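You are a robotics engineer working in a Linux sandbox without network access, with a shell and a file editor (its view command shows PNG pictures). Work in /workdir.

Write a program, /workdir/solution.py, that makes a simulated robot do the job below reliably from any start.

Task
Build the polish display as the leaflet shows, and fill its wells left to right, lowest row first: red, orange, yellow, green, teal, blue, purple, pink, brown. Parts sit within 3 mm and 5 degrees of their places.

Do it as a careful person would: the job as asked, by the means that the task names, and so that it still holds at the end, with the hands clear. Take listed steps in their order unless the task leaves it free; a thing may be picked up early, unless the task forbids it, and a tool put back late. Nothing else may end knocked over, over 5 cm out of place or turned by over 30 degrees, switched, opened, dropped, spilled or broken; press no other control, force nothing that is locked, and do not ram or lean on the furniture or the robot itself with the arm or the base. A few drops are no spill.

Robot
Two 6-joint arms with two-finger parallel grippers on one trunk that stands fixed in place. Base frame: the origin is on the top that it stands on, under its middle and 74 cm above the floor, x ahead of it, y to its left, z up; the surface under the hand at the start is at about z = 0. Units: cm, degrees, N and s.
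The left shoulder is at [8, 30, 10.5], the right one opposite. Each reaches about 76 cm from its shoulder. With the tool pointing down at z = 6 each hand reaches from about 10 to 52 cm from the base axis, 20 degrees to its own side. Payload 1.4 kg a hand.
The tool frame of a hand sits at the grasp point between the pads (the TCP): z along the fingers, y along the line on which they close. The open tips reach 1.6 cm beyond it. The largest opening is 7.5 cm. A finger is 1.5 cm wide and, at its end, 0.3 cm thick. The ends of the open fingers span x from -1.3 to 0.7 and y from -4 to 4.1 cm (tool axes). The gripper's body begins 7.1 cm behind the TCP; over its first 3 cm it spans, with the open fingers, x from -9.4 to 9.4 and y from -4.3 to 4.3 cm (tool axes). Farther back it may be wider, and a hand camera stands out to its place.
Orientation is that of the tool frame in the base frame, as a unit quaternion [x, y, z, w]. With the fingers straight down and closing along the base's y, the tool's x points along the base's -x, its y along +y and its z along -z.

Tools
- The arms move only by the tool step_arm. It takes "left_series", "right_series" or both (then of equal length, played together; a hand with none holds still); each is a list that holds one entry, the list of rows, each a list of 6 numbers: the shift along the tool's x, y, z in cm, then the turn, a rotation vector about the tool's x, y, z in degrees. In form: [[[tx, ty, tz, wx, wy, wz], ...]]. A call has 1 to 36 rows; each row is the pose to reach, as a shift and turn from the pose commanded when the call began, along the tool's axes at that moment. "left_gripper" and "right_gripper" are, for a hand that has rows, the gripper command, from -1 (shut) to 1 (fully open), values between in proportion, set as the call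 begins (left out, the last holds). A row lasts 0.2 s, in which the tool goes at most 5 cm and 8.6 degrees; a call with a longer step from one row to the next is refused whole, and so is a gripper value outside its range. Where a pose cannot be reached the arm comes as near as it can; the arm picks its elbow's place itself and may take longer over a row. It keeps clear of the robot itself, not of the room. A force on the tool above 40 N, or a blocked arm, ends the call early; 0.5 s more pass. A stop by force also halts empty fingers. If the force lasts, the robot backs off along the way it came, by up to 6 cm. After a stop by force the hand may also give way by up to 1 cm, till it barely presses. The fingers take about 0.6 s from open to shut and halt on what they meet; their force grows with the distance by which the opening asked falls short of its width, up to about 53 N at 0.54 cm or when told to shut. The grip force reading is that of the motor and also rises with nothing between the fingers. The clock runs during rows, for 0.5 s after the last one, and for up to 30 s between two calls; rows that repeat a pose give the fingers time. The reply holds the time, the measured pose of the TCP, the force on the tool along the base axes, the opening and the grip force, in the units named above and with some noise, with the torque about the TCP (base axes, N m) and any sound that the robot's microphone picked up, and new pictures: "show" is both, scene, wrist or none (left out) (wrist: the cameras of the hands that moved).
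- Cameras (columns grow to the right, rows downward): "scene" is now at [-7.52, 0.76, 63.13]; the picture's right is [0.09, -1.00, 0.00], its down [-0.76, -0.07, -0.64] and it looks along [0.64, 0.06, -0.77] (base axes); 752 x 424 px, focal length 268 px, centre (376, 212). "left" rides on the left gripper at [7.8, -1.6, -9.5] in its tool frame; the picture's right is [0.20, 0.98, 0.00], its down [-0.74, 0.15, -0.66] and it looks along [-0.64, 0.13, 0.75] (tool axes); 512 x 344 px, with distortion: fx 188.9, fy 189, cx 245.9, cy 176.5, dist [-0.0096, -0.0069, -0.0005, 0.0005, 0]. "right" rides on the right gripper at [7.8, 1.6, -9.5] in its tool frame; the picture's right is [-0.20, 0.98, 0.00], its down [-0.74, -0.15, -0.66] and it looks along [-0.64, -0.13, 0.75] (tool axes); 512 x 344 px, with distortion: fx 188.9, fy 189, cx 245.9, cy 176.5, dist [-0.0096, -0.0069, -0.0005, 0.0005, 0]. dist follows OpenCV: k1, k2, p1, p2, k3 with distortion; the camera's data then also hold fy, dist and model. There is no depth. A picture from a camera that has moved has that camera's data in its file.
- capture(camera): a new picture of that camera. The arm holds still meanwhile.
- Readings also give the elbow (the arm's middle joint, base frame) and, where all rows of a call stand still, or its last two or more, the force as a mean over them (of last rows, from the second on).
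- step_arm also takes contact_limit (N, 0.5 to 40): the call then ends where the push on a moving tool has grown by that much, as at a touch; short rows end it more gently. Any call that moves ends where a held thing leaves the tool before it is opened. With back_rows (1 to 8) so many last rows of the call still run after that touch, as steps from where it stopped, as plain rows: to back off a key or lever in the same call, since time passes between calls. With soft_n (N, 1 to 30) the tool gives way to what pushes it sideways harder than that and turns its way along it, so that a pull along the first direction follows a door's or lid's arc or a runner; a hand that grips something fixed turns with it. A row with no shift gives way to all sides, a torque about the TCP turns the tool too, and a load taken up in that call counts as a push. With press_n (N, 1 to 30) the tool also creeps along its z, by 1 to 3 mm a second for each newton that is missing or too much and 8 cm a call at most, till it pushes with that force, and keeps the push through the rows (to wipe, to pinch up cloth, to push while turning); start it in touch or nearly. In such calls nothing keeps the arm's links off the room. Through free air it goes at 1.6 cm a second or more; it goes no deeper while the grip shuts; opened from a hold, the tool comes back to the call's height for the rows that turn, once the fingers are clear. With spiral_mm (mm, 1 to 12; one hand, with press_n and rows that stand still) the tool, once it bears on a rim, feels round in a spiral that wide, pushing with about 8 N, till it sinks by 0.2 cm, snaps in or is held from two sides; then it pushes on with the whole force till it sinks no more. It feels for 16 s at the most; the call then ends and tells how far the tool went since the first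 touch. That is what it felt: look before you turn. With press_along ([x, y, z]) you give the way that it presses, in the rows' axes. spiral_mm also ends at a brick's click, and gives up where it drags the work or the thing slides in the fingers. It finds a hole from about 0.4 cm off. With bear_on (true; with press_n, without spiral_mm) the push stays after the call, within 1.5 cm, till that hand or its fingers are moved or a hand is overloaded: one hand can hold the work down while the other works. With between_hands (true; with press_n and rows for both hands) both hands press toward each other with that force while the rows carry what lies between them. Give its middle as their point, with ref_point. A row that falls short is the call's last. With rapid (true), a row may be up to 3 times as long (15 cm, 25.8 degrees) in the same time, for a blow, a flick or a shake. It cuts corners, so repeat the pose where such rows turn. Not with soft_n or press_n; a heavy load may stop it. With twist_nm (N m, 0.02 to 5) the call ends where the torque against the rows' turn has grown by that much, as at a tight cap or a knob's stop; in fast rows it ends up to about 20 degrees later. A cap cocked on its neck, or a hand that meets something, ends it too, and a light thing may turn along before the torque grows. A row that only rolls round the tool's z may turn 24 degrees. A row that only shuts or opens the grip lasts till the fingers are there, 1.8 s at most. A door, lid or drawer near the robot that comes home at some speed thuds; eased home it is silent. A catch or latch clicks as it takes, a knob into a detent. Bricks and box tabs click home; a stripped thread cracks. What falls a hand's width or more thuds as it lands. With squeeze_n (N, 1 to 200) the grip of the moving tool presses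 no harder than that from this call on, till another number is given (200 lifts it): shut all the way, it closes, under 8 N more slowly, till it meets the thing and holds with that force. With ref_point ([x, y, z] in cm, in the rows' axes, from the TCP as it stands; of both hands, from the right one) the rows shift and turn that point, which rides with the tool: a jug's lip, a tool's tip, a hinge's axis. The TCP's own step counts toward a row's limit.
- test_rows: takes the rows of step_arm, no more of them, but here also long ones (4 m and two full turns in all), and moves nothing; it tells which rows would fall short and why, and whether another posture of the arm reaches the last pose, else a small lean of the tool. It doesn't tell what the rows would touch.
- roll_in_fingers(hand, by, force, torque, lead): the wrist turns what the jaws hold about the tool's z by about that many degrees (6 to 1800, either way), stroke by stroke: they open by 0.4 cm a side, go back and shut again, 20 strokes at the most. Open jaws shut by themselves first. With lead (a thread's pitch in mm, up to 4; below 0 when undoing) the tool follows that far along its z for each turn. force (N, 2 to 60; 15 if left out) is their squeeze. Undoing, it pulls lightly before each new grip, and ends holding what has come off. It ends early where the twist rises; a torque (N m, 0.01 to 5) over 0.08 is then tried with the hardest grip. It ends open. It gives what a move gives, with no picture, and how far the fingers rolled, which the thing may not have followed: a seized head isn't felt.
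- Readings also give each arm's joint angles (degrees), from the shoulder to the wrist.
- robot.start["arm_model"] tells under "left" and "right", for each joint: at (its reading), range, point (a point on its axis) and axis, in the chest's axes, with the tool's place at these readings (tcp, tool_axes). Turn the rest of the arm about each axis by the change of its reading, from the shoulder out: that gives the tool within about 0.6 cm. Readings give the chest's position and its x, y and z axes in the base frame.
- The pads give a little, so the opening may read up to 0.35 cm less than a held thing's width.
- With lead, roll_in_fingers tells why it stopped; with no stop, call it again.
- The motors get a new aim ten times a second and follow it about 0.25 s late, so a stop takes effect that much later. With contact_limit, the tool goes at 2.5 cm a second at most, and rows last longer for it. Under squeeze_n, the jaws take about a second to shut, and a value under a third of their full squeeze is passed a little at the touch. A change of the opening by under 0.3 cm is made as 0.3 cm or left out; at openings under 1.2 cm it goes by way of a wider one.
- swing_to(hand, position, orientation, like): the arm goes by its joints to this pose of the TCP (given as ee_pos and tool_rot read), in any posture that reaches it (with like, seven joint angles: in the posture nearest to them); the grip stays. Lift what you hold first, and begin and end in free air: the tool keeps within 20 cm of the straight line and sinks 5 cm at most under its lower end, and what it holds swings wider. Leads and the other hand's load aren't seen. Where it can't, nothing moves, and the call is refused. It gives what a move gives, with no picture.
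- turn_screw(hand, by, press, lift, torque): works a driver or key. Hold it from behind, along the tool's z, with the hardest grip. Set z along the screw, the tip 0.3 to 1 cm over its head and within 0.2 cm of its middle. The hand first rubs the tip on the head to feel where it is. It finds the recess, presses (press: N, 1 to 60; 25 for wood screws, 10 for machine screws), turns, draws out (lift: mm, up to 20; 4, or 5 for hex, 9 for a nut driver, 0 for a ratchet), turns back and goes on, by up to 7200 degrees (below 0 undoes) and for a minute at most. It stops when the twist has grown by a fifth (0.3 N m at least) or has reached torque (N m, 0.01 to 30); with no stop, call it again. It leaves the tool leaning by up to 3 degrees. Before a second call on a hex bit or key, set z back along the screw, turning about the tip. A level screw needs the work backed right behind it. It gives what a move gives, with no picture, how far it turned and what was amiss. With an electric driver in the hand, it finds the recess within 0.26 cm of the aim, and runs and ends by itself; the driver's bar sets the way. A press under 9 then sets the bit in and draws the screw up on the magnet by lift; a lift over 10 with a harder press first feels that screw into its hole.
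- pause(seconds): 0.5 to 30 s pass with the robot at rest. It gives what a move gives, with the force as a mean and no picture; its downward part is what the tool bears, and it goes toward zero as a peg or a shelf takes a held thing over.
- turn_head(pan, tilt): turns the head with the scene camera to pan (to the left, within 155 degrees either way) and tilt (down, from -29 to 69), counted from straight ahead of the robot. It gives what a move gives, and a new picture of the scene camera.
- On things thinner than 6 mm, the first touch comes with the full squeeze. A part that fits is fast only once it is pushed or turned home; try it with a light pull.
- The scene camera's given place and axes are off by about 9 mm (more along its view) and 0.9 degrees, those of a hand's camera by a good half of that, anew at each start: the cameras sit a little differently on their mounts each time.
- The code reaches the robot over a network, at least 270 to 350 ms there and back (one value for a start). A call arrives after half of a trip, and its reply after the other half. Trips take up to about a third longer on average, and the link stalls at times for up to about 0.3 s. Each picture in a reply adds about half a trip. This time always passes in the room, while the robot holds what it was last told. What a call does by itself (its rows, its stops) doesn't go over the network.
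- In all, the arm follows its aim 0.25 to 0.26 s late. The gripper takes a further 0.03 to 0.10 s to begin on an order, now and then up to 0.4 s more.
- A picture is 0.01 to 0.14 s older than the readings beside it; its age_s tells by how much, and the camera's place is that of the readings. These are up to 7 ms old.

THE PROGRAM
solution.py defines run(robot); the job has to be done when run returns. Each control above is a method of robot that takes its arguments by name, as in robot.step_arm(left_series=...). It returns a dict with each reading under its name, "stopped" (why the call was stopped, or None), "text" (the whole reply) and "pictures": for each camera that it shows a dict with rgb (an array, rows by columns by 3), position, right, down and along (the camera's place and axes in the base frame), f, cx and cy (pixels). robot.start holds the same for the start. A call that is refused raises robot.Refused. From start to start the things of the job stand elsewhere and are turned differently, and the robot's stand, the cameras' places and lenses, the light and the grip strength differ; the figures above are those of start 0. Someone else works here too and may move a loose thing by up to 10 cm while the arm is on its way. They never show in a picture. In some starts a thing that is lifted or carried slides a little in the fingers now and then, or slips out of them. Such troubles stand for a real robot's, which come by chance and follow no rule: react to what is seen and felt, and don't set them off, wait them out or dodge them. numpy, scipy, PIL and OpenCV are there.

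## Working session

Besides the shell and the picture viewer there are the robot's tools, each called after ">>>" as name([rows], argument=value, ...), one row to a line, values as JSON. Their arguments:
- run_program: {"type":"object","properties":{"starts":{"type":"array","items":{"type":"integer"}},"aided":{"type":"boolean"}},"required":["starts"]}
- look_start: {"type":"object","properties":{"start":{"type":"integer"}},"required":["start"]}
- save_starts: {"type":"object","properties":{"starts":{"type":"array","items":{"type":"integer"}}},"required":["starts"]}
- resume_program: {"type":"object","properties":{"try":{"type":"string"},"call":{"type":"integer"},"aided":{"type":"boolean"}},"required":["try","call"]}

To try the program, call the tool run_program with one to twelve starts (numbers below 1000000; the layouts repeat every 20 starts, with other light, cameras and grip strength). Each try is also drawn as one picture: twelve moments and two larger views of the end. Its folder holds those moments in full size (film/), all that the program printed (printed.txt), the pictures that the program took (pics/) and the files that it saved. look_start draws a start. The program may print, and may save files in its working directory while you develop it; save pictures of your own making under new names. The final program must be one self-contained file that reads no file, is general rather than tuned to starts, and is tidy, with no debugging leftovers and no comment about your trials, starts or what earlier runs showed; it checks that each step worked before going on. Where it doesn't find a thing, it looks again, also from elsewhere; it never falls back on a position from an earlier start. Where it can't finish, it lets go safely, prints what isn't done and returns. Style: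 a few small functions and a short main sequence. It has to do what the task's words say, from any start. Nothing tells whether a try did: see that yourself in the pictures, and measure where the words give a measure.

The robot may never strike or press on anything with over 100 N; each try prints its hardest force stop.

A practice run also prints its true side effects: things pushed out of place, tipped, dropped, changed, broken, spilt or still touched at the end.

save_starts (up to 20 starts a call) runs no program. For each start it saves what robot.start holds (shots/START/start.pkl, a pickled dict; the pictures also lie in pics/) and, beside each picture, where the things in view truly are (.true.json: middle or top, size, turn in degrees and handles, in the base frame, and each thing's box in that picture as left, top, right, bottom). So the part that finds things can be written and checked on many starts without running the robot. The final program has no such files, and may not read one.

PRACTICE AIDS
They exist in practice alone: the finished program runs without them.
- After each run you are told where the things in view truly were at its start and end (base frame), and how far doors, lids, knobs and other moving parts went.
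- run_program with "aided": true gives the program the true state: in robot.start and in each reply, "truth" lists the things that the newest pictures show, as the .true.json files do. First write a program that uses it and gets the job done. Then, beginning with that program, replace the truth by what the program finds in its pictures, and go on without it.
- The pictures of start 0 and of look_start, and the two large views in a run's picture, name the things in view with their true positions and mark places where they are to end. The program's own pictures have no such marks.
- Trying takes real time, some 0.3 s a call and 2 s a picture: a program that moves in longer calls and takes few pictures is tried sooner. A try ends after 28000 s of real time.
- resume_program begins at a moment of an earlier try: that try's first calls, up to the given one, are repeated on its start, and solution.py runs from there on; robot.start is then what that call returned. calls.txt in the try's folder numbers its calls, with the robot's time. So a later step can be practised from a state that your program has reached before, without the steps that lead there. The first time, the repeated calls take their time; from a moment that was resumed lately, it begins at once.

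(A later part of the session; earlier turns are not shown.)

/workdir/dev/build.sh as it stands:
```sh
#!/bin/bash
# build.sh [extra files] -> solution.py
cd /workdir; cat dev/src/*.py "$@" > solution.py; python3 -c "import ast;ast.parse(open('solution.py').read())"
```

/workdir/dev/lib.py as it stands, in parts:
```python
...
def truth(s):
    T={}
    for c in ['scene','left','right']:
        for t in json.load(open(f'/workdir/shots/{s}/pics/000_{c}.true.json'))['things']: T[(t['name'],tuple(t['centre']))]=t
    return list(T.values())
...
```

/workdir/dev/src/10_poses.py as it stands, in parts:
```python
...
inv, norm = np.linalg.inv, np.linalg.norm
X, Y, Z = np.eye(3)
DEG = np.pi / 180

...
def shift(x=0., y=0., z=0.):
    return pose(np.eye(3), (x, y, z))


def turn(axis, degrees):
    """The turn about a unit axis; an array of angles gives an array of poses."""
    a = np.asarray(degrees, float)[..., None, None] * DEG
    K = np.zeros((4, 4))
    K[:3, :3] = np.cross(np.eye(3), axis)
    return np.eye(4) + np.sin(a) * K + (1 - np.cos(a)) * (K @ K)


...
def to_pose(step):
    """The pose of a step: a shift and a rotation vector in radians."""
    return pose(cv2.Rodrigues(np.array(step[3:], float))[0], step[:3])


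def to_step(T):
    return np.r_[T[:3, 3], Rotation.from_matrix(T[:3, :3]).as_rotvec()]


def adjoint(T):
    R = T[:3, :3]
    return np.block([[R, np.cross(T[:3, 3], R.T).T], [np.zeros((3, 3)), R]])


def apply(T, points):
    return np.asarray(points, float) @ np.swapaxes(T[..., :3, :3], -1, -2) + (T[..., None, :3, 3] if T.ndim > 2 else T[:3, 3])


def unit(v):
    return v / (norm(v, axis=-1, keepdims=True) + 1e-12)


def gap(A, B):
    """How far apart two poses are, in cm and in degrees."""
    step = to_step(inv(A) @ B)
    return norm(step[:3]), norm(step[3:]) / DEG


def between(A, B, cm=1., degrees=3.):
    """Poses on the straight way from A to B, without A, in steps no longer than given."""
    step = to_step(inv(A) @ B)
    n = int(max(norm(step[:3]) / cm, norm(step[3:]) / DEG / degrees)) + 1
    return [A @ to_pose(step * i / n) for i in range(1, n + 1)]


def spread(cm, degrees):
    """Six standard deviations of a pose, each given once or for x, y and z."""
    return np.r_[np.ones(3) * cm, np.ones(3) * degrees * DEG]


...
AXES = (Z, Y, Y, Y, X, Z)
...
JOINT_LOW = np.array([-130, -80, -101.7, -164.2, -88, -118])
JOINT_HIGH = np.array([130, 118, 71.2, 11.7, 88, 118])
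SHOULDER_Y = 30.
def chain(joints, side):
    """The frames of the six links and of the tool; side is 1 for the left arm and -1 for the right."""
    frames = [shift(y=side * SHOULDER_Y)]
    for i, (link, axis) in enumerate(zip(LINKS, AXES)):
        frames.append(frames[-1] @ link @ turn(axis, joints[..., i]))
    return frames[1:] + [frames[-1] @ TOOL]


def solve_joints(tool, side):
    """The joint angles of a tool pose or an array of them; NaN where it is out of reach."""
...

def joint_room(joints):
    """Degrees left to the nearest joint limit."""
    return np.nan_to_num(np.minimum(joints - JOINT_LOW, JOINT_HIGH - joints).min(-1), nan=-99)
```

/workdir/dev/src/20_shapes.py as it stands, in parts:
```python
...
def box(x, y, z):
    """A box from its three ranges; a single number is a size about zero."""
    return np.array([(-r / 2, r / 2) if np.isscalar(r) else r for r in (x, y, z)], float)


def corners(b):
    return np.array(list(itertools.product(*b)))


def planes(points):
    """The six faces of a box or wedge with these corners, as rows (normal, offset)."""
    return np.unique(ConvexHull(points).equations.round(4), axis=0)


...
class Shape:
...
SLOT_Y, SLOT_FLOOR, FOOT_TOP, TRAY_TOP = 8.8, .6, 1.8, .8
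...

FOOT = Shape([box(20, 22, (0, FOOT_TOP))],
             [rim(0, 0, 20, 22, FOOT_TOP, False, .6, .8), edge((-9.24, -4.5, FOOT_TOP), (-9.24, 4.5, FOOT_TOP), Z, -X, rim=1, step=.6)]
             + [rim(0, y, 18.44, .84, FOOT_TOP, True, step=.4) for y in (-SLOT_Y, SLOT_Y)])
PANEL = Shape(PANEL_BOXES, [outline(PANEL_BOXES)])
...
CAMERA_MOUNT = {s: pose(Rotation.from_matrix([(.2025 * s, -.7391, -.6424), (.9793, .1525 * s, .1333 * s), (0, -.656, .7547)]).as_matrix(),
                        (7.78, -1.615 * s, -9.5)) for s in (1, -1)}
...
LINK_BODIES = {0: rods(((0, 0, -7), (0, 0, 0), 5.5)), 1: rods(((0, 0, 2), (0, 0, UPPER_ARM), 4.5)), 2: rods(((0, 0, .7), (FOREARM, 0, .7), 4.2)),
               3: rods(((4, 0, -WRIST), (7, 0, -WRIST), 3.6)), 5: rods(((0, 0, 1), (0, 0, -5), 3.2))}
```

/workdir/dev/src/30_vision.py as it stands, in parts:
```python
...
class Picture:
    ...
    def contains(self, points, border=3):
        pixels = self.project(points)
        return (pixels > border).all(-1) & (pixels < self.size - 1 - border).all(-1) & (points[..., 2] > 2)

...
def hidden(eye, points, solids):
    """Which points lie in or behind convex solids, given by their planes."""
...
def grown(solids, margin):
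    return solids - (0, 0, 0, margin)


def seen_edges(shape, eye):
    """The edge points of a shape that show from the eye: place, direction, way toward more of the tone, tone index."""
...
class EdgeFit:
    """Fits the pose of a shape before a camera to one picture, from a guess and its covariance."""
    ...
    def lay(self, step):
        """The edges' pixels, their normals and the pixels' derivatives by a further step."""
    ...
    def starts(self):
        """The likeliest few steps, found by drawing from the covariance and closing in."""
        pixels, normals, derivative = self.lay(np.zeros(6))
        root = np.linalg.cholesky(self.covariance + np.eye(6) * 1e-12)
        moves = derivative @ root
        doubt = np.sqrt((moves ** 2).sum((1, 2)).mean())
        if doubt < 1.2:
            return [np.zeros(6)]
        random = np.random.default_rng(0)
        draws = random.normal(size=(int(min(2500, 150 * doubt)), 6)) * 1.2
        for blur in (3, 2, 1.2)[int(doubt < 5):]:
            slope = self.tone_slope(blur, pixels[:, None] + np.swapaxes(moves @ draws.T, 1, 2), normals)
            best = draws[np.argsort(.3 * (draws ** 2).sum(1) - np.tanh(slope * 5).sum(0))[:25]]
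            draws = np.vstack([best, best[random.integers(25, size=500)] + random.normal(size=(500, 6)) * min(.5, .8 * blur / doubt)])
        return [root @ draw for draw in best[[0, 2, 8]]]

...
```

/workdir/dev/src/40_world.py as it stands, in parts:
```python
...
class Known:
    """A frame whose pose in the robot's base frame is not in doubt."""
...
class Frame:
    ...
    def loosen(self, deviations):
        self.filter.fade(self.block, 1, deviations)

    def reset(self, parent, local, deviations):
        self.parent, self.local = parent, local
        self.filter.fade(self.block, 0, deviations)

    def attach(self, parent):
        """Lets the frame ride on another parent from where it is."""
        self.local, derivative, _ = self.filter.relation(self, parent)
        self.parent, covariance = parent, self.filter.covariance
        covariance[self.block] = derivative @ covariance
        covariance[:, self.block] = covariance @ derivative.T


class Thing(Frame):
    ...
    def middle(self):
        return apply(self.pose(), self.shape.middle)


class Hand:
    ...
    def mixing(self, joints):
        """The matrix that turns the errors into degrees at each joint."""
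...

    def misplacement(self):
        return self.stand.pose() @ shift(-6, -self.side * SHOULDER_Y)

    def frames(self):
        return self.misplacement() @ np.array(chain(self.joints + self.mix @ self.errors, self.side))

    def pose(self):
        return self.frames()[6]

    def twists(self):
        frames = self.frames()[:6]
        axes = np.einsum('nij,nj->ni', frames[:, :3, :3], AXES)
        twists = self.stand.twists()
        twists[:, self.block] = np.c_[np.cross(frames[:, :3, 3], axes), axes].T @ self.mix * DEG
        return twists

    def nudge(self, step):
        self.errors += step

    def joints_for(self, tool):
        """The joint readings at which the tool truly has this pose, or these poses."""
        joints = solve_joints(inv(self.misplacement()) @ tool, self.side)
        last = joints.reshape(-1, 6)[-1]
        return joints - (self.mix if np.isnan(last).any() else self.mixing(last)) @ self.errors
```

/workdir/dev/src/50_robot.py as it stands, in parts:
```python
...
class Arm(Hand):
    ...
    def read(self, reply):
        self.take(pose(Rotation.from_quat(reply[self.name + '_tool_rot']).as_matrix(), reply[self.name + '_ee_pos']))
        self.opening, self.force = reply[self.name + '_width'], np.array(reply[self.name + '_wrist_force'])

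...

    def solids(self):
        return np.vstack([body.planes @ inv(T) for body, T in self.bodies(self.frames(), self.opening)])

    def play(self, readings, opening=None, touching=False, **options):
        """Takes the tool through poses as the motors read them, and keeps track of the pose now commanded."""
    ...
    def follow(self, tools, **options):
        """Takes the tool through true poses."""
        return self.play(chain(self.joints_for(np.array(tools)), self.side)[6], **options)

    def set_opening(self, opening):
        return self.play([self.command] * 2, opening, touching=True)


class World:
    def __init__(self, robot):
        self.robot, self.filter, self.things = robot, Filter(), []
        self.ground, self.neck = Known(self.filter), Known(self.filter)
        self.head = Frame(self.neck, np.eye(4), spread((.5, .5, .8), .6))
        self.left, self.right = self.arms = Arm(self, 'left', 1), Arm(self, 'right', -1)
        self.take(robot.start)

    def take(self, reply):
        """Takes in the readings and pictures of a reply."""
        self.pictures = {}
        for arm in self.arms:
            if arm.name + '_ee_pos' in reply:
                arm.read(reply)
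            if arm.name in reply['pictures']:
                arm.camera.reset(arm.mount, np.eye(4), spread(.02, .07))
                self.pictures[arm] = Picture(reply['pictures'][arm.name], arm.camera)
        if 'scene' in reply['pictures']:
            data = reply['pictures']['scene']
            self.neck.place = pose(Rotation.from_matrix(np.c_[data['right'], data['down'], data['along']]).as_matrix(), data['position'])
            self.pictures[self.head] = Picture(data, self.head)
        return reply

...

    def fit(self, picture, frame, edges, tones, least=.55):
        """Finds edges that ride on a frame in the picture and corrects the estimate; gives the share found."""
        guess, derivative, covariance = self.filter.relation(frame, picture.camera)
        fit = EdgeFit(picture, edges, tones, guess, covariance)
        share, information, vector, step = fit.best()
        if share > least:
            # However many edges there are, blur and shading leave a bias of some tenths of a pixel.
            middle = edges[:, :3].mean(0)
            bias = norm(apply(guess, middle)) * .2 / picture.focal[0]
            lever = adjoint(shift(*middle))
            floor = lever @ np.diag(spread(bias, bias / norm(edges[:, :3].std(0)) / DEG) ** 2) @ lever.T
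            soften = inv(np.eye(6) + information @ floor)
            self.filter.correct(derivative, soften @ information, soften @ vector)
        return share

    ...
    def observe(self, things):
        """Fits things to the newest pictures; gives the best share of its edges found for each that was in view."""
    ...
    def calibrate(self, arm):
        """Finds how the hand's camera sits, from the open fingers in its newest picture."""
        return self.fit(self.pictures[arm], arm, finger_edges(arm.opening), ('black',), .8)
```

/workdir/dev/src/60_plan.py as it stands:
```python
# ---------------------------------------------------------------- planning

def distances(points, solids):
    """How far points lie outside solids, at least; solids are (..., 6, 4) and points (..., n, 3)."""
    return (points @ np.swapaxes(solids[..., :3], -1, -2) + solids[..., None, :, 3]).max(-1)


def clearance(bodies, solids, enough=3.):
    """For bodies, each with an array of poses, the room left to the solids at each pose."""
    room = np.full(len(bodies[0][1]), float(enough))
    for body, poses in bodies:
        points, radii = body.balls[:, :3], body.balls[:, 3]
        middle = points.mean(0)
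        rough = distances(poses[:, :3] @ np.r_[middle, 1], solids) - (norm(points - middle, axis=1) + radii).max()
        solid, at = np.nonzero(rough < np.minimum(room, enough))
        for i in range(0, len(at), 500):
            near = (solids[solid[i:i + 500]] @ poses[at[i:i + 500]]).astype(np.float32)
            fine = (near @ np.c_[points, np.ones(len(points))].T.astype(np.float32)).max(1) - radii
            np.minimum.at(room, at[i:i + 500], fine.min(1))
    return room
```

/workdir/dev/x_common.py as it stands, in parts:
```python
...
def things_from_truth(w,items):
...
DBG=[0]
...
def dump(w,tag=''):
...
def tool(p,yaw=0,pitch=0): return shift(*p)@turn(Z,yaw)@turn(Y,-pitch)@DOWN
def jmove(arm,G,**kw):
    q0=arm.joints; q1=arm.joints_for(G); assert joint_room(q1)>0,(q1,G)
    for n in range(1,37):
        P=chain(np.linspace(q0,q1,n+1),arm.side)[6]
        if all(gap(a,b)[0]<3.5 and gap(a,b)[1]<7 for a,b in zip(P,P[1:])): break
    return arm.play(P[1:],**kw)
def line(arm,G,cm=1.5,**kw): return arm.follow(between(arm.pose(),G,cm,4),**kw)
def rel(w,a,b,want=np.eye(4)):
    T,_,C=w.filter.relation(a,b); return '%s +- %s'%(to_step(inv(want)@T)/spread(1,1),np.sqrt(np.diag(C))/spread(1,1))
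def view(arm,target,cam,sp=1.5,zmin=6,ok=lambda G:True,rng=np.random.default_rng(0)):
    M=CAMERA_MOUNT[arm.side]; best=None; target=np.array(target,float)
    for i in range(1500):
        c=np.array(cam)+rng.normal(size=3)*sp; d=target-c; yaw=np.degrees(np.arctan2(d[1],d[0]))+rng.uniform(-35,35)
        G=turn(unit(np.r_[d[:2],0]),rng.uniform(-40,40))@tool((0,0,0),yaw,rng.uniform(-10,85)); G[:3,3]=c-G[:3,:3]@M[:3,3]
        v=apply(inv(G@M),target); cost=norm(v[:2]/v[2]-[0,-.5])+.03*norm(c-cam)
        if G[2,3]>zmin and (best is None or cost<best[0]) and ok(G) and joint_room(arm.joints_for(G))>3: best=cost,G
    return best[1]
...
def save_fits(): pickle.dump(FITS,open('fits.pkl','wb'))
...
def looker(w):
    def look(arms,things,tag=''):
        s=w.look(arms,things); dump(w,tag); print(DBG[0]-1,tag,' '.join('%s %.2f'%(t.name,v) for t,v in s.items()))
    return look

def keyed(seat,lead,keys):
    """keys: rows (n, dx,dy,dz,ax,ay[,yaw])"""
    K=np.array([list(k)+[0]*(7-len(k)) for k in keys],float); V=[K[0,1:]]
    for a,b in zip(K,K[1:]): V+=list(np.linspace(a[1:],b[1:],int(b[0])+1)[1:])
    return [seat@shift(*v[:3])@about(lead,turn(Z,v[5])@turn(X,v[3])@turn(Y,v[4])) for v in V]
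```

View /workdir/pics/a.png

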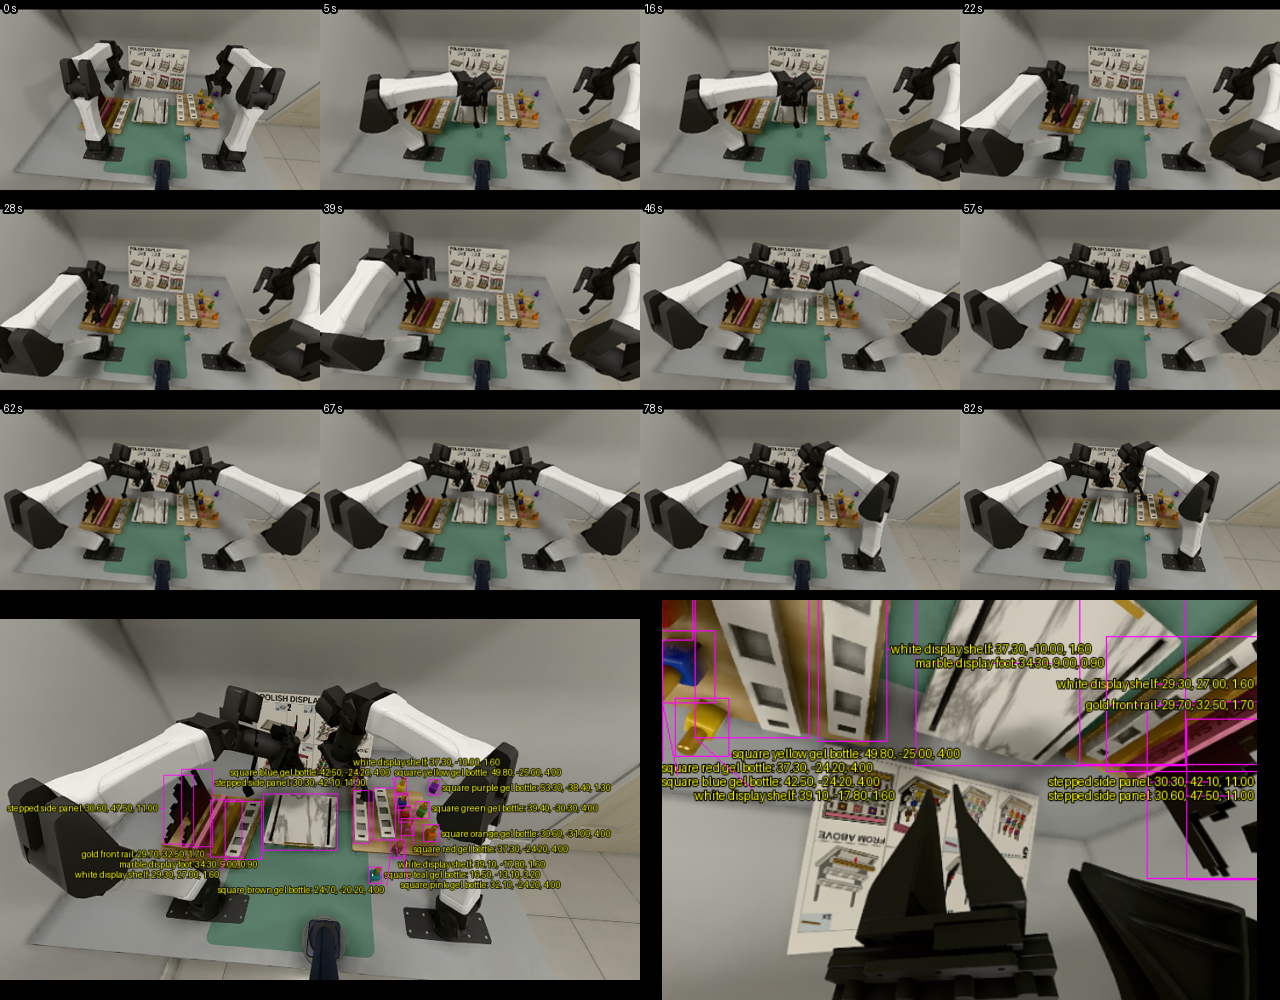

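```bash
cd /workdir
python3 - <<'E'
s=open('/workdir/dev/src/40_world.py').read()
i=s.index('    def misplacement(self)')
s=s[:i]+'''    def misplacement(self):
        return self.stand.pose() @ shift(-6, -self.side * SHOULDER_Y)

    def true_joints(self):
        return self.joints + self.mix @ self.errors

    def frames(self, joints=None):
        """The frames of the links and the tool, as they are or at other true joint angles."""
        return self.misplacement() @ np.array(chain(self.true_joints() if joints is None else joints, self.side))

    def pose(self):
        return self.frames()[6]

    def twists(self):
        frames = self.frames()[:6]
        axes = np.einsum('nij,nj->ni', frames[:, :3, :3], AXES)
        twists = self.stand.twists()
        twists[:, self.block] = np.c_[np.cross(frames[:, :3, 3], axes), axes].T @ self.mix * DEG
        return twists

    def nudge(self, step):
        self.errors += step

    def solve(self, tools):
        """The true joint angles of true poses of the tool."""
        return solve_joints(inv(self.misplacement()) @ tools, self.side)

    def joint_room(self, joints):
        """Degrees left to the nearest joint limit."""
        joints = joints - self.errors[:6]
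        return np.nan_to_num(np.minimum(joints - JOINT_LOW, JOINT_HIGH - joints).min(-1), nan=-99)

    def readings_at(self, joints):
        """The poses that the motors read at a series of true joint angles."""
        return chain(np.array([q - self.mixing(q) @ self.errors for q in joints]), self.side)[6]
'''
open('/workdir/dev/src/40_world.py','w').write(s)
s=open('/workdir/dev/src/10_poses.py').read()
s=s[:s.index('def joint_room')].rstrip()+'\n\n\n'
open('/workdir/dev/src/10_poses.py','w').write(s)
s=open('/workdir/dev/src/50_robot.py').read()
s=s.replace("self.play(chain(self.joints_for(np.array(tools)), self.side)[6], **options)","self.play(self.readings_at(self.solve(np.array(tools))), **options)")
s=s.replace('''    def solids(self):
        return np.vstack([body.planes @ inv(T) for body, T in self.bodies(self.frames(), self.opening)])
''','''    def solids(self, joints=None, opening=None):
        return np.vstack([body.planes @ inv(T) for body, T in self.bodies(self.frames(joints), opening or self.opening)])
''')
s=s.replace("        self.ground, self.neck = Known(self.filter), Known(self.filter)\n","        self.ground, self.neck = Known(self.filter), Known(self.filter)\n        self.furniture = [planes(corners(b)) for b in (TABLE, POLE)]\n")
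s=s.replace('''    def fit(self, picture, frame''','''    def solids(self, without=()):
        """The furniture and the things that no hand holds."""
        skip = (*without, *(arm.held for arm in self.arms))
        return np.vstack([self.furniture] + [thing.solids() for thing in self.things if thing not in skip])

    def fit(self, picture, frame''')
open('/workdir/dev/src/50_robot.py','w').write(s)
s=open('/workdir/dev/src/20_shapes.py').read()
s=s.replace("\nFOOT = Shape(","TABLE, POLE = box(300, 300, (-30, TRAY_TOP)), box((-9, 2.5), 7, (0, 70))\n\nFOOT = Shape(")
open('/workdir/dev/src/20_shapes.py','w').write(s+'\n\n' if not s.endswith('\n\n\n') else s)
s=open('/workdir/dev/x_common.py').read()
i=s.index('def jmove'); j=s.index('def line')
s=s[:i]+'def jmove(arm,G,**kw): return travel(arm,arm.solve(G),**kw)\n'+s[j:]
s=s.replace("joint_room(arm.joints_for(G))","arm.joint_room(arm.solve(G))")
open('/workdir/dev/x_common.py','w').write(s)
E
cat >> dev/src/60_plan.py <<'E'


class Trouble(Exception):
    """A step that didn't work."""


def room_at(arm, joints, solids, opening, load=None, enough=3.):
    """The room that an arm has at a series of joint angles, to solids and to itself; load is a shape and its pose in the hand."""
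    frames = arm.frames(joints)
    bodies = arm.bodies(frames, opening) + ([(load[0], frames[6] @ load[1])] if load else [])
    room = clearance(bodies[:4] + bodies[5:], solids, enough)
    for k in (0, 1):
        ends = [(body, inv(frames[k]) @ T) for body, T in bodies[:4] + bodies[7:]]
        room = np.minimum(room, clearance(ends, LINK_BODIES[k].planes, enough) + .5)
    return room


def surroundings(arm, without=()):
    """All that an arm must keep clear of as things stand."""
    other = arm.world.other(arm)
    return np.vstack([arm.world.solids(without), other.solids()] + ([other.held.solids()] if other.held else []))


def load_of(arm):
    return arm.held and (arm.held.shape, arm.held.local)


def sweep(arm, start, goal, cm):
    """Joint angles from start to goal, in steps in which no part of the hand goes much farther than cm."""
    tools = arm.frames(np.linspace(start, goal, 7))[6]
    tips = apply(tools, [(0, 0, 8), (9, 0, -10), (-9, 0, -10), (0, 10, 0)])
    return np.linspace(start, goal, int(6 * norm(np.diff(tips, axis=0), axis=-1).max() / cm) + 2)


def find_route(arm, goal, opening, margin):
    """Joint angles between which the arm can go straight, from where it is to the goal; None if none are found."""
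    start, solids, load = arm.true_joints(), surroundings(arm), load_of(arm)
    ends = np.array([start, goal])
    end_room, end_places = room_at(arm, ends, solids, opening, load), arm.frames(ends)[6][:, :3, 3]

    def is_free(a, b):
        joints = sweep(arm, a, b, 1.6)
        away = norm(arm.frames(joints)[6][:, None, :3, 3] - end_places, axis=-1)
        need = np.minimum(margin, (end_room - .25 + .12 * away).min(1))
        return all((room_at(arm, joints[k::3], solids, opening, load, margin) >= need[k::3]).all() for k in range(min(3, len(joints))))

    def shorten(route):
        last = next(k for k in range(len(route) - 1, 0, -1) if k == 1 or is_free(route[0], route[k]))
        return [route[0]] + (shorten(route[last:]) if last < len(route) - 1 else [route[-1]])

    if is_free(start, goal):
        return [start, goal]
    trees = [[start]], [[goal]]
    for attempt in range(400):
        own, other = trees[attempt % 2], trees[1 - attempt % 2]
        branch = own[RANDOM.integers(len(own))]
        tool = arm.frames(branch[-1])[6]
        if attempt % 6 < 4:
            via = arm.solve(shift(*RANDOM.normal((-2, 0, 6), 4)) @ tool @ to_pose(RANDOM.normal(size=6) * spread(0, 12) - (0, 0, 2, 0, 0, 0)))
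        else:
            via = branch[-1] + RANDOM.uniform(0, .6) * (other[0][0] - branch[-1]) + RANDOM.normal((0, -8, -12, 0, 0, 0), 12)
        if arm.joint_room(via) > 2 and is_free(branch[-1], via):
            own.append(branch + [via])
            for partner in sorted(other, key=lambda b: norm(b[-1] - via))[:2]:
                if is_free(via, partner[-1]):
                    return shorten((own[-1] + partner[::-1])[::-1 if attempt % 2 else 1])
    return None


def travel(arm, goal, opening=None):
    """Takes the arm through free air to true joint angles."""
    widest = max(arm.opening, opening or 0)
    route = find_route(arm, goal, widest, 2.5) or find_route(arm, goal, widest, 1.2)
    if not route:
        raise Trouble(f'no free way for the {arm.name} arm')
    for a, b in zip(route, route[1:]):
        steps = len(sweep(arm, a, b, 3.)) + int(np.abs(b - a).max() / 12)
        while True:
            share = np.linspace(0, 1, steps + 1)
            readings = arm.readings_at(a + (b - a) * ((share + share * share * (3 - 2 * share)) / 2)[:, None])
            readings[0] = arm.command
            if (np.max([gap(*pair) for pair in zip(readings[1:], readings[2:])] + [(0, 0)], axis=0) < (4.5, 8)).all():
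                break
            steps += 2
        for first in range(1, len(readings), 36):
            if arm.play(readings[first:first + 36], opening)['stopped']:
                raise Trouble(f'the {arm.name} arm was stopped on its way')


def view_doubt(arm, joints, targets, solids, point):
    """How unsure one picture from these joint angles would leave things near a point; targets are shapes with their poses."""
    camera, lens = arm.frames(joints)[6] @ CAMERA_MOUNT[arm.side], arm.lens
    solids = np.vstack([solids, grown(np.delete(arm.solids(joints), (7, 8), 0), .6)])
    doubt = 0
    for shape, T in targets:
        edges = seen_edges(shape, apply(inv(T), camera[:3, 3]))[::2]
        edges = edges[lens.contains(apply(inv(camera) @ T, edges[:, :3]), 20)]
        others = [other.planes @ inv(U) for other, U in targets if U is not T]
        edges = edges[~hidden(camera[:3, 3], apply(T, edges[:, :3]), np.vstack([solids] + [grown(o, -.05) for o in others]))]
        _, normals, derivative = EdgeFit(lens, edges, (), inv(camera) @ T, None).lay(np.zeros(6))
        rows = np.einsum('ni,nij->nj', normals, derivative) @ adjoint(shift(*apply(inv(T), point)))
        doubt += np.diag(inv(rows.T @ rows + np.diag(spread(.5, 3) ** -2.))) @ (1, 1, 1, 20, 20, 20)
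    return doubt


def find_view(arm, targets, point, solids, keep_clear=None):
    """The joint angles from which the hand's camera best sees shapes at their poses, near a point."""
    n = 3000
    way = unit(RANDOM.normal(size=(n, 3)))
    way[:, 2] = -np.abs(way[:, 2])
    right = unit(np.cross(Z, way) + RANDOM.normal(size=(n, 3)) * .3)
    down = unit(np.cross(way, right))
    cameras = np.tile(np.eye(4), (n, 1, 1))
    cameras[:, :3] = np.stack([np.cross(down, way), down, way, point - way * RANDOM.uniform(14, 32, (n, 1))], -1)
    joints = arm.solve(cameras @ turn(X, RANDOM.uniform(-32, -18, n)) @ inv(CAMERA_MOUNT[arm.side]))
    joints = np.vstack([arm.true_joints(), joints[arm.joint_room(joints) > 4][:400]])
    blocking = np.vstack([solids] + [shape.planes @ inv(T) for shape, T in targets] + ([] if keep_clear is None else [keep_clear]))
    joints = joints[room_at(arm, joints, blocking, arm.opening, load_of(arm), 3.) > 2.9][:60]
    if not len(joints):
        raise Trouble(f'no view for the {arm.name} camera')
    return min(joints, key=lambda q: view_doubt(arm, q, targets, solids, point) * (1 + norm(q - arm.true_joints()) / 400))


E
sed -i 's/^DEG = np.pi \/ 180/DEG = np.pi \/ 180\nRANDOM = np.random.default_rng(0)/' dev/src/10_poses.py
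python3 - <<'E'
s=open('/workdir/dev/src/30_vision.py').read()
s=s.replace("        random = np.random.default_rng(0)\n","").replace("random.normal","RANDOM.normal").replace("random.integers","RANDOM.integers")
open('/workdir/dev/src/30_vision.py','w').write(s)
s=open('/workdir/dev/src/50_robot.py').read()
s=s.replace("self.pictures[arm] = Picture(","self.pictures[arm] = arm.lens = Picture(")
open('/workdir/dev/src/50_robot.py','w').write(s)
E
cat > dev/t14.py <<'E'
exec(open('/workdir/dev/lib.py').read()); exec(open('/workdir/dev/x_common.py').read())
class Rb: pass
rb=Rb(); rb.start=start(0); w=World(rb); L,R=w.arms; th=things_from_truth(w,truth(0)); foot=th['foot'][0]; P=th['panel'][1]
t=time.time(); G=tool((36,0,12),0,35); r=find_route(L,L.solve(G),7.5,2.5); print(len(r),time.time()-t)
t=time.time(); r=find_route(L,L.solve(tool((32,47.5,14),0,35)),3,2.5); print(r and len(r),time.time()-t)
t=time.time(); T=foot.pose()@shift(0,-8.8,3); qL=L.solve(T@tool((2.7,0,7.5),0,35))
q=find_view(R,[(FOOT,foot.pose()),(PANEL,T)],apply(T,(-4,0,0)),np.vstack([w.solids([foot,P]),L.solids(qL,.8)])); print(q,(R.frames(q)[6]@CAMERA_MOUNT[-1])[:3],time.time()-t)
E
python3 dev/t14.py
```

```text
2 0.007173776626586914
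4 0.09959721565246582
[ 14.74 -39.81  31.89 -28.6   46.7   79.  ] [[ -0.95  -0.32  -0.    25.38]
 [  0.02  -0.09   1.   -27.79]
 [ -0.32   0.94   0.09  15.25]] 0.07094860076904297
```

```bash
cd /workdir; cat >> dev/x_common.py <<'E'
LAST=[None]
_take=World.take
def _take2(self,reply):
    if reply.get('truth'): LAST[0]=reply['truth']
    return _take(self,reply)
World.take=_take2
def tru(thing,base=None):
    c=thing.middle(); t=min([t for t in LAST[0] if sorted(t['size'])==sorted((thing.shape.bounds[:,1]-thing.shape.bounds[:,0]).round(1))] or LAST[0],key=lambda t:norm(np.array(t['centre'])-c))
    return 'T%s y%d t%d z%s d%s'%(t['centre'],t['yaw'],t['tilt'],t['foot_top_z'],(c-t['centre']).round(2))
def st(T): return str((to_step(T)/spread(1,1)).round(2))
def observer(w,arm,thing,T,others,point):
    """arm holds thing and will have it at T"""
    o=w.other(arm); q=arm.solve(T@inv(thing.local)); skip=[thing]+others
    v=find_view(o,[(thing.shape,T)]+[(t.shape,t.pose()) for t in others],point,np.vstack([w.solids(skip),arm.solids(q)]),grown(arm.solids(q),2))
    travel(o,v)
E
cat > dev/x_panels.py <<'E'
def setup(robot):
    w=World(robot); look=looker(w); th=things_from_truth(w,robot.start['truth']); [w.calibrate(a) for a in w.arms]; w.observe(w.things)
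    w.furniture.append(planes(apply(shift(54,9,0)@turn(Y,37),corners(box((0,1),44,(0,30))))))
    return w,th,look
def pick(w,look,arm,P,grip,opening,lift=7):
    jmove(arm,P.pose()@grip@shift(z=-11),opening=opening); w.look([arm],w.things)
    line(arm,P.pose()@grip@shift(z=-4)); w.look([arm],[P])
    line(arm,P.pose()@grip); arm.set_opening(0)
    P.loosen(spread(.1,1)); P.attach(arm); arm.held=P
    line(arm,shift(z=lift)@arm.pose(),cm=1); P.loosen(spread(.1,1)); w.look([arm],[P])
def do_panels(w,th,look,trials=1):
    L,R=w.arms; foot=th['foot'][0]; panels=sorted(th['panel'],key=lambda t:t.pose()[1,3]); F=foot.pose()
    for P,y in zip(panels,(SLOT_Y,-SLOT_Y)):
        grip=tool((2.7,0,7.5),0,35); pick(w,look,L,P,grip,3.)
        seat=shift(0,y,SLOT_FLOOR)
        def goal(T): return foot.pose()@T@inv(P.local)
        observer(w,L,P,F@shift(z=3)@seat,[foot],apply(F@seat,(-4,0,1)))
        jmove(L,goal(shift(z=4)@seat))
        for trial in range(trials):
            s=(1,-1)[trial%2]
            P.loosen(spread(.15,(.5,2,.5))); w.look([L,R],[foot,P])
            path=keyed(seat,(-9.2,-.4*s,0),[(0,.4,.4*s,2.7,12*s,-2),(4,.4,.4*s,1.15,12*s,-2),(5,.4,-.5*s,.75,12*s,-2),(5,.4,-.3*s,.6,0,-2),(4,-.5,0,.6,0,-2),(6,-.4,0,0,0,.5),(3,0,0,-.4,0,0)])
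            for i in range(2):
                line(L,goal(path[0])); w.look([L,R],[foot,P])
            dump(w); print(DBG[0]-1,'hover',rel(w,P,foot,path[0]),tru(P))
            G=[goal(T) for T in path]
            for a,b in ((1,10),(10,15),(15,19),(19,28)):
                r=L.follow(G[a:b],touching=True,show='wrist'); print('  ',b,L.force,st(inv(G[b-1])@L.pose()),tru(P))
            P.loosen(spread(.2,(.5,2,.5))); w.look([L,R],[foot,P]); dump(w); print('  seat',rel(w,P,foot,seat)[:42])
            if trial<trials-1: L.follow(between(G[-1],shift(z=3.5)@G[-1],.5))
        L.set_opening(3); P.attach(foot); P.loosen(spread(.1,1)); L.held=None
        line(L,L.pose()@shift(z=-10)); look([L,R],[foot,P],'free'); print(rel(w,P,foot,seat),tru(P))
E
cat > dev/x3.py <<'E'
def run(robot):
    w,th,look=setup(robot); do_panels(w,th,look,3); save_fits()
E
dev/build.sh dev/x_common.py dev/x_panels.py dev/x3.py
```

```text
(no output)
```

>>> run_program(starts=[0], aided=true)

```text
start 0: the program ran to its end; ended at 196 s after 94 calls; force stops 0; side effects: none; picture: runs/012_start0/film.png
truly, at the start (base frame, cm): marble display foot middle [34.3, 9.0, 0.9], turned -90.0 degrees; stepped side panel middle [30.6, 47.5, 11.0], turned -94.0 degrees; stepped side panel middle [30.3, 42.1, 11.0], turned -94.0 degrees; white display shelf middle [29.3, 27.0, 1.6], turned -4.0 degrees; square red gel bottle middle [37.3, -24.2, 4.0], turned -90.0 degrees; square orange gel bottle middle [30.6, -31.0, 4.0], turned -173.0 degrees; square yellow gel bottle middle [49.8, -25.0, 4.0], turned 151.0 degrees; white display shelf middle [37.3, -10.0, 1.6], turned 0.0 degrees; square green gel bottle middle [39.4, -30.3, 4.0], turned -123.0 degrees; square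 teal gel bottle middle [16.5, -13.1, 3.2], turned -173.0 degrees; square blue gel bottle middle [42.5, -24.2, 4.0], turned -90.0 degrees; white display shelf middle [39.1, -17.8, 1.6], turned 2.0 degrees; square purple gel bottle middle [53.3, -38.4, 1.3], turned -118.0 degrees; square pink gel bottle middle [32.1, -24.2, 4.0], turned -90.0 degrees; square brown gel bottle middle [24.7, -20.2, 4.0], turned 47.0 degrees; gold front rail middle [29.7, 32.5, 1.7], turned -4.0 degrees
truly, at the end (base frame, cm): marble display foot middle [34.3, 9.0, 0.9], turned -90.0 degrees; stepped side panel middle [34.6, -0.9, 12.3], turned -89.0 degrees; stepped side panel middle [34.2, 8.0, 2.2], turned 149.0 degrees; white display shelf middle [29.3, 27.0, 1.6], turned -4.0 degrees; square red gel bottle middle [37.3, -24.2, 4.0], turned -90.0 degrees; square orange gel bottle middle [30.6, -31.0, 4.0], turned -173.0 degrees; square yellow gel bottle middle [49.8, -25.0, 4.0], turned 151.0 degrees; white display shelf middle [37.3, -10.0, 1.6], turned 0.0 degrees; square green gel bottle middle [39.4, -30.3, 4.0], turned -123.0 degrees; square teal gel bottle middle [16.5, -13.1, 3.2], turned -173.0 degrees; square blue gel bottle middle [42.5, -24.2, 4.0], turned -90.0 degrees; white display shelf middle [39.1, -17.8, 1.6], turned 2.0 degrees; square purple gel bottle middle [53.3, -38.4, 1.3], turned -118.0 degrees; square pink gel bottle middle [32.1, -24.2, 4.0], turned -90.0 degrees; square brown gel bottle middle [24.7, -20.2, 4.0], turned 47.0 degrees; gold front rail middle [29.7, 32.5, 1.7], turned -4.0 degrees
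 -0.06] T[34.5, 17.9, 11.8] y-91 t0 z[1.8, 21.9] d[ 0.11  0.08 -0.68]
  seat [ 0.42  0.22  0.9  -0.3   0.36 -0.01] +- [
6 free foot 0.61 panel 0.37
[ 0.34  0.31  0.37 -0.09  0.87  0.19] +- [0.12 0.14 0.12 1.1  1.08 1.09] T[34.2, 8.0, 2.2] y146 t90 z[1.8, 2.6] d[ 0.62 10.16  8.82]
7 hover [ 0.2  -0.06  0.14 -0.36 -0.05 -0.21] +- [0.06 0.08 0.07 0.37 0.26 0.28] T[34.2, -1.7, 13.9] y-89 t9 z[3.7, 24.1] d[ 0.32  0.16 -0.23]
   10 [-2.2  4.3  0.2] [-0.46  0.36 -0.18 -0.51 -0.88  0.24] T[34.3, -2.3, 12.2] y-89 t10 z[1.9, 22.6] d[ 0.26  0.17 -0.21]
   15 [ 2.1 -2.8  4.3] [-0.57 -0.03 -0.24 -0.39 -1.42 -0.25] T[34.2, -0.3, 12.3] y-89 t4 z[1.8, 22.8] d[ 0.41  0.23 -0.27]
   19 [ 5.3 -3.8  3.8] [-0.78 -0.24 -0.11  0.21 -1.44 -0.69] T[33.7, 0.0, 12.3] y-88 t4 z[1.8, 22.8] d[ 0.26  0.06 -0.24]
   28 [-3.8  1.4 18.7] [-1.6  -0.37 -0.86  0.9  -3.38 -0.92] T[34.6, -0.2, 12.3] y-89 t5 z[1.8, 22.8] d[ 0.41  0.22 -0.57]
  seat [ 1.34 -0.59  1.36 -1.53 -3.8   0.57] +- [
9 hover [ 0.04 -0.07  0.13 -0.49  0.17  0.05] +- [0.07 0.11 0.05 0.35 0.23 0.29] T[34.0, 1.7, 13.8] y-89 t14 z[3.8, 23.9] d[ 0.41  0.36 -0.16]
   10 [ 1.4 -2.5  1.3] [-0.45 -0.73  0.08  1.17 -1.   -0.46] T[34.2, 1.8, 12.1] y-89 t15 z[1.9, 22.3] d[ 0.53  0.52 -0.21]
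   15 [-2.5  6.   4.2] [-0.56 -0.48 -0.22  1.21 -1.06 -0.51] T[34.3, -0.2, 12.3] y-89 t4 z[1.8, 22.8] d[ 0.32  0.36 -0.27]
   19 [1.  2.6 3.1] [-0.87 -0.38 -0.05  0.74 -1.94 -0.34] T[33.7, -0.4, 12.3] y-89 t4 z[1.8, 22.8] d[ 0.34  0.35 -0.24]
   28 [-7.6  2.5 18.2] [-1.8  -0.61 -0.8   0.98 -3.8  -0.83] T[34.7, -0.8, 12.3] y-89 t4 z[1.8, 22.8] d[ 0.46  0.57 -0.51]
  seat [ 1.56 -0.86  1.32 -1.27 -4.02  0.45] +- [
11 hover [-0.05  0.02 -0.    0.2   0.24  0.34] +- [0.06 0.08 0.07 0.34 0.27 0.26] T[33.9, -1.8, 13.7] y-89 t10 z[3.5, 23.9] d[ 0.44  0.28 -0.19]
   10 [-3.6  7.2 -0.2] [-0.41  0.42 -0.11 -1.14 -0.93  0.37] T[34.2, -2.4, 12.2] y-88 t11 z[1.8, 22.6] d[ 0.36  0.3  -0.27]
   15 [ 0.9 -2.9  4.8] [-0.61  0.11 -0.18 -0.47 -1.4   0.05] T[34.1, -0.3, 12.3] y-89 t3 z[1.8, 22.8] d[ 0.56  0.37 -0.29]
   19 [ 5.3 -3.1  4.6] [-0.87 -0.24  0.06  0.18 -1.75 -0.29] T[33.8, -0.1, 12.3] y-89 t4 z[1.8, 22.8] d[ 0.31  0.15 -0.31]
   28 [-4.5  1.4 20.4] [-1.66 -0.35 -0.8   0.38 -3.61 -0.52] T[34.6, -0.4, 12.3] y-89 t4 z[1.8, 22.8] d[ 0.45  0.4  -0.57]
  seat [ 1.27 -0.59  1.29 -0.96 -3.44  0.32] +- [
13 free foot 0.34 panel 0.77
[ 0.34 -0.9   0.27 -0.27 -0.46  0.58] +- [0.14 0.1  0.12 0.28 0.96 0.3 ] T[34.6, -0.9, 12.3] y-89 t3 z[1.8, 22.8] d[-0.03  0.31 -1.38]
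```

```bash
cd /workdir; head -16 runs/012_start0/printed.txt | cut -c1-230
```

```text
0 hover [-0.1  -0.07  0.02  0.3  -0.16  0.28] +- [0.04 0.05 0.04 0.25 0.24 0.25] T[34.1, 15.9, 13.5] y-91 t12 z[3.4, 23.7] d[0.11 0.06 0.01]
   10 [-1.5  1.8  2.7] [ 0.14  0.25 -0.1  -0.05  0.33  0.6 ] T[34.2, 15.6, 11.7] y-92 t12 z[1.7, 21.8] d[-0.   -0.17 -0.06]
   15 [ 0.8 -0.6  4.5] [-0.13  0.01 -0.05 -0.42 -0.05  0.77] T[34.5, 17.6, 11.9] y-92 t0 z[1.8, 21.9] d[-0.08 -0.06 -0.22]
   19 [ 3.  -0.9  4.6] [-0.57 -0.11 -0.    0.35 -1.23  0.16] T[34.0, 17.9, 12.0] y-92 t1 z[1.8, 22.3] d[-0.16 -0.14 -0.15]
   28 [-5.4  0.2 20.2] [-1.31 -0.13 -0.45  0.2  -2.61 -0.47] T[35.1, 17.7, 11.8] y-92 t1 z[1.8, 21.9] d[-0.1   0.01 -0.56]
  seat [ 1.   -0.25  0.95 -0.94 -0.21  0.24] +- [
2 hover [-0.06  0.03 -0.05 -0.27  0.07 -0.12] +- [0.03 0.03 0.03 0.14 0.17 0.16] T[34.2, 19.7, 13.7] y-91 t13 z[3.5, 23.8] d[ 0.12 -0.03 -0.24]
   10 [ 2.7 -0.7  1.9] [-0.18 -0.3  -0.01  0.6  -0.17 -0.64] T[34.4, 20.3, 11.9] y-90 t13 z[1.8, 22.1] d[ 0.09 -0.03 -0.15]
   15 [-1.7  1.6  1.7] [-0.31 -0.16 -0.14  0.94 -0.56 -0.44] T[34.4, 18.1, 12.1] y-91 t2 z[1.8, 22.4] d[ 0.09 -0.05 -0.25]
   19 [ 3.3 -0.5  2.3] [-0.54 -0.1   0.04  0.23 -0.98 -0.16] T[33.8, 17.9, 12.0] y-90 t2 z[1.7, 22.4] d[ 0.06 -0.14 -0.16]
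   28 [-3.4 -0.9  4.1] [-0.29 -0.06 -0.04 -0.13 -0.21 -0.24] T[34.5, 17.8, 10.7] y-90 t1 z[0.5, 20.9] d[ 0.01 -0.03 -0.24]
  seat [ 0.17  0.17 -0.25 -0.08  0.9   0.77] +- [
4 hover [ 0.13 -0.21  0.11 -0.51 -0.25 -0.14] +- [0.05 0.07 0.06 0.34 0.29 0.3 ] T[34.3, 15.8, 14.1] y-92 t12 z[3.9, 24.3] d[ 0.15  0.14 -0.5 ]
   10 [-1.4  1.5 -1.7] [-0.12  0.2  -0.11  0.46 -0.01  0.28] T[34.3, 15.4, 12.2] y-92 t12 z[2.0, 22.4] d[ 0.08 -0.02 -0.42]
   15 [ 1.8 -2.3 -0.7] [-0.16  0.19 -0.13 -0.5   0.11  0.07] T[34.3, 17.7, 12.2] y-91 t2 z[1.9, 22.5] d[ 0.11  0.01 -0.43]
   19 [ 2.  -1.  -1.4] [-0.25  0.13 -0.01 -0.13 -0.04  0.05] T[33.5, 18.1, 12.2] y-91 t2 z[1.8, 22.5] d[ 0.15 -0.13 -0.46]
```

```bash
cd /workdir
python3 - <<'E'
s=open('/workdir/dev/x_panels.py').read()
i=s.index('def do_panels')
s=s[:i]+'''def low(thing):
    c=thing.middle(); t=min(LAST[0],key=lambda t:norm(np.array(t['centre'])-c)); return t
def do_panels(w,th,look,variants):
    L,R=w.arms; foot=th['foot'][0]; panels=sorted(th['panel'],key=lambda t:t.pose()[1,3]); F=foot.pose()
    for P,y in zip(panels,(SLOT_Y,-SLOT_Y)):
        grip=tool((2.7,0,7.5),0,35); pick(w,look,L,P,grip,3.)
        seat=shift(0,y,SLOT_FLOOR)
        def goal(T): return foot.pose()@T@inv(P.local)
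        observer(w,L,P,F@shift(z=3)@seat,[foot],apply(F@seat,(4,0,1)))
        jmove(L,goal(shift(z=4)@seat))
        for trial,(s,al,be,dz,dy,ey) in enumerate(variants):
            P.loosen(spread(.15,(.5,2,.5))); w.look([L,R],[foot,P])
            path=keyed(seat,(9.2,-.4*s,0),[(0,-.5,.35*s+ey,2.7,al*s,be),(4,-.5,.35*s+ey,1.2-dz,al*s,be),(8,-.5,-dy*s+ey,1-dz,al*s,be),(5,-.5,ey,.2,0,be),(4,.6,ey,.2,0,be),(6,.5,ey,-.2,0,-.5),(3,0,ey,-.5,0,0)])
            for i in range(2):
                line(L,goal(path[0])); w.look([L,R],[foot,P])
            d=P.middle()-low(P)['centre']; G=[goal(T) for T in path]; out=[]
            for a,b in ((1,5),(5,13),(13,18),(18,22),(22,31)):
                r=L.follow(G[a:b],touching=True,show='wrist'); out.append('%.1f'%low(P)['foot_top_z'][0])
            print(variants[trial],d.round(1),' '.join(out),'top',low(P)['foot_top_z'][1],'Fz',L.force[2])
            if trial<len(variants)-1: L.follow(between(G[-1],shift(z=3.5)@G[-1],.5))
        L.set_opening(3); P.attach(foot); P.reset(foot,seat,spread(.1,1)); L.held=None
        line(L,L.pose()@shift(z=-10)); look([L,R],[foot,P],'free'); print(rel(w,P,foot,seat),tru(P))
'''
open('/workdir/dev/x_panels.py','w').write(s)
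E
cat > dev/x3.py <<'E'
def run(robot):
    w,th,look=setup(robot); do_panels(w,th,look,[(1,0,4,.3,1,0),(-1,0,4,.3,1,0),(1,6,4,.3,1,.15),(-1,6,4,.3,1,.15),(1,6,4,.3,1,-.15),(-1,6,4,.3,1,-.15),(1,12,4,.3,1,.15),(-1,12,4,.3,1,.15),(1,6,4,.3,1,0)]); save_fits()
E
dev/build.sh dev/x_common.py dev/x_panels.py dev/x3.py
```

```text
(no output)
```

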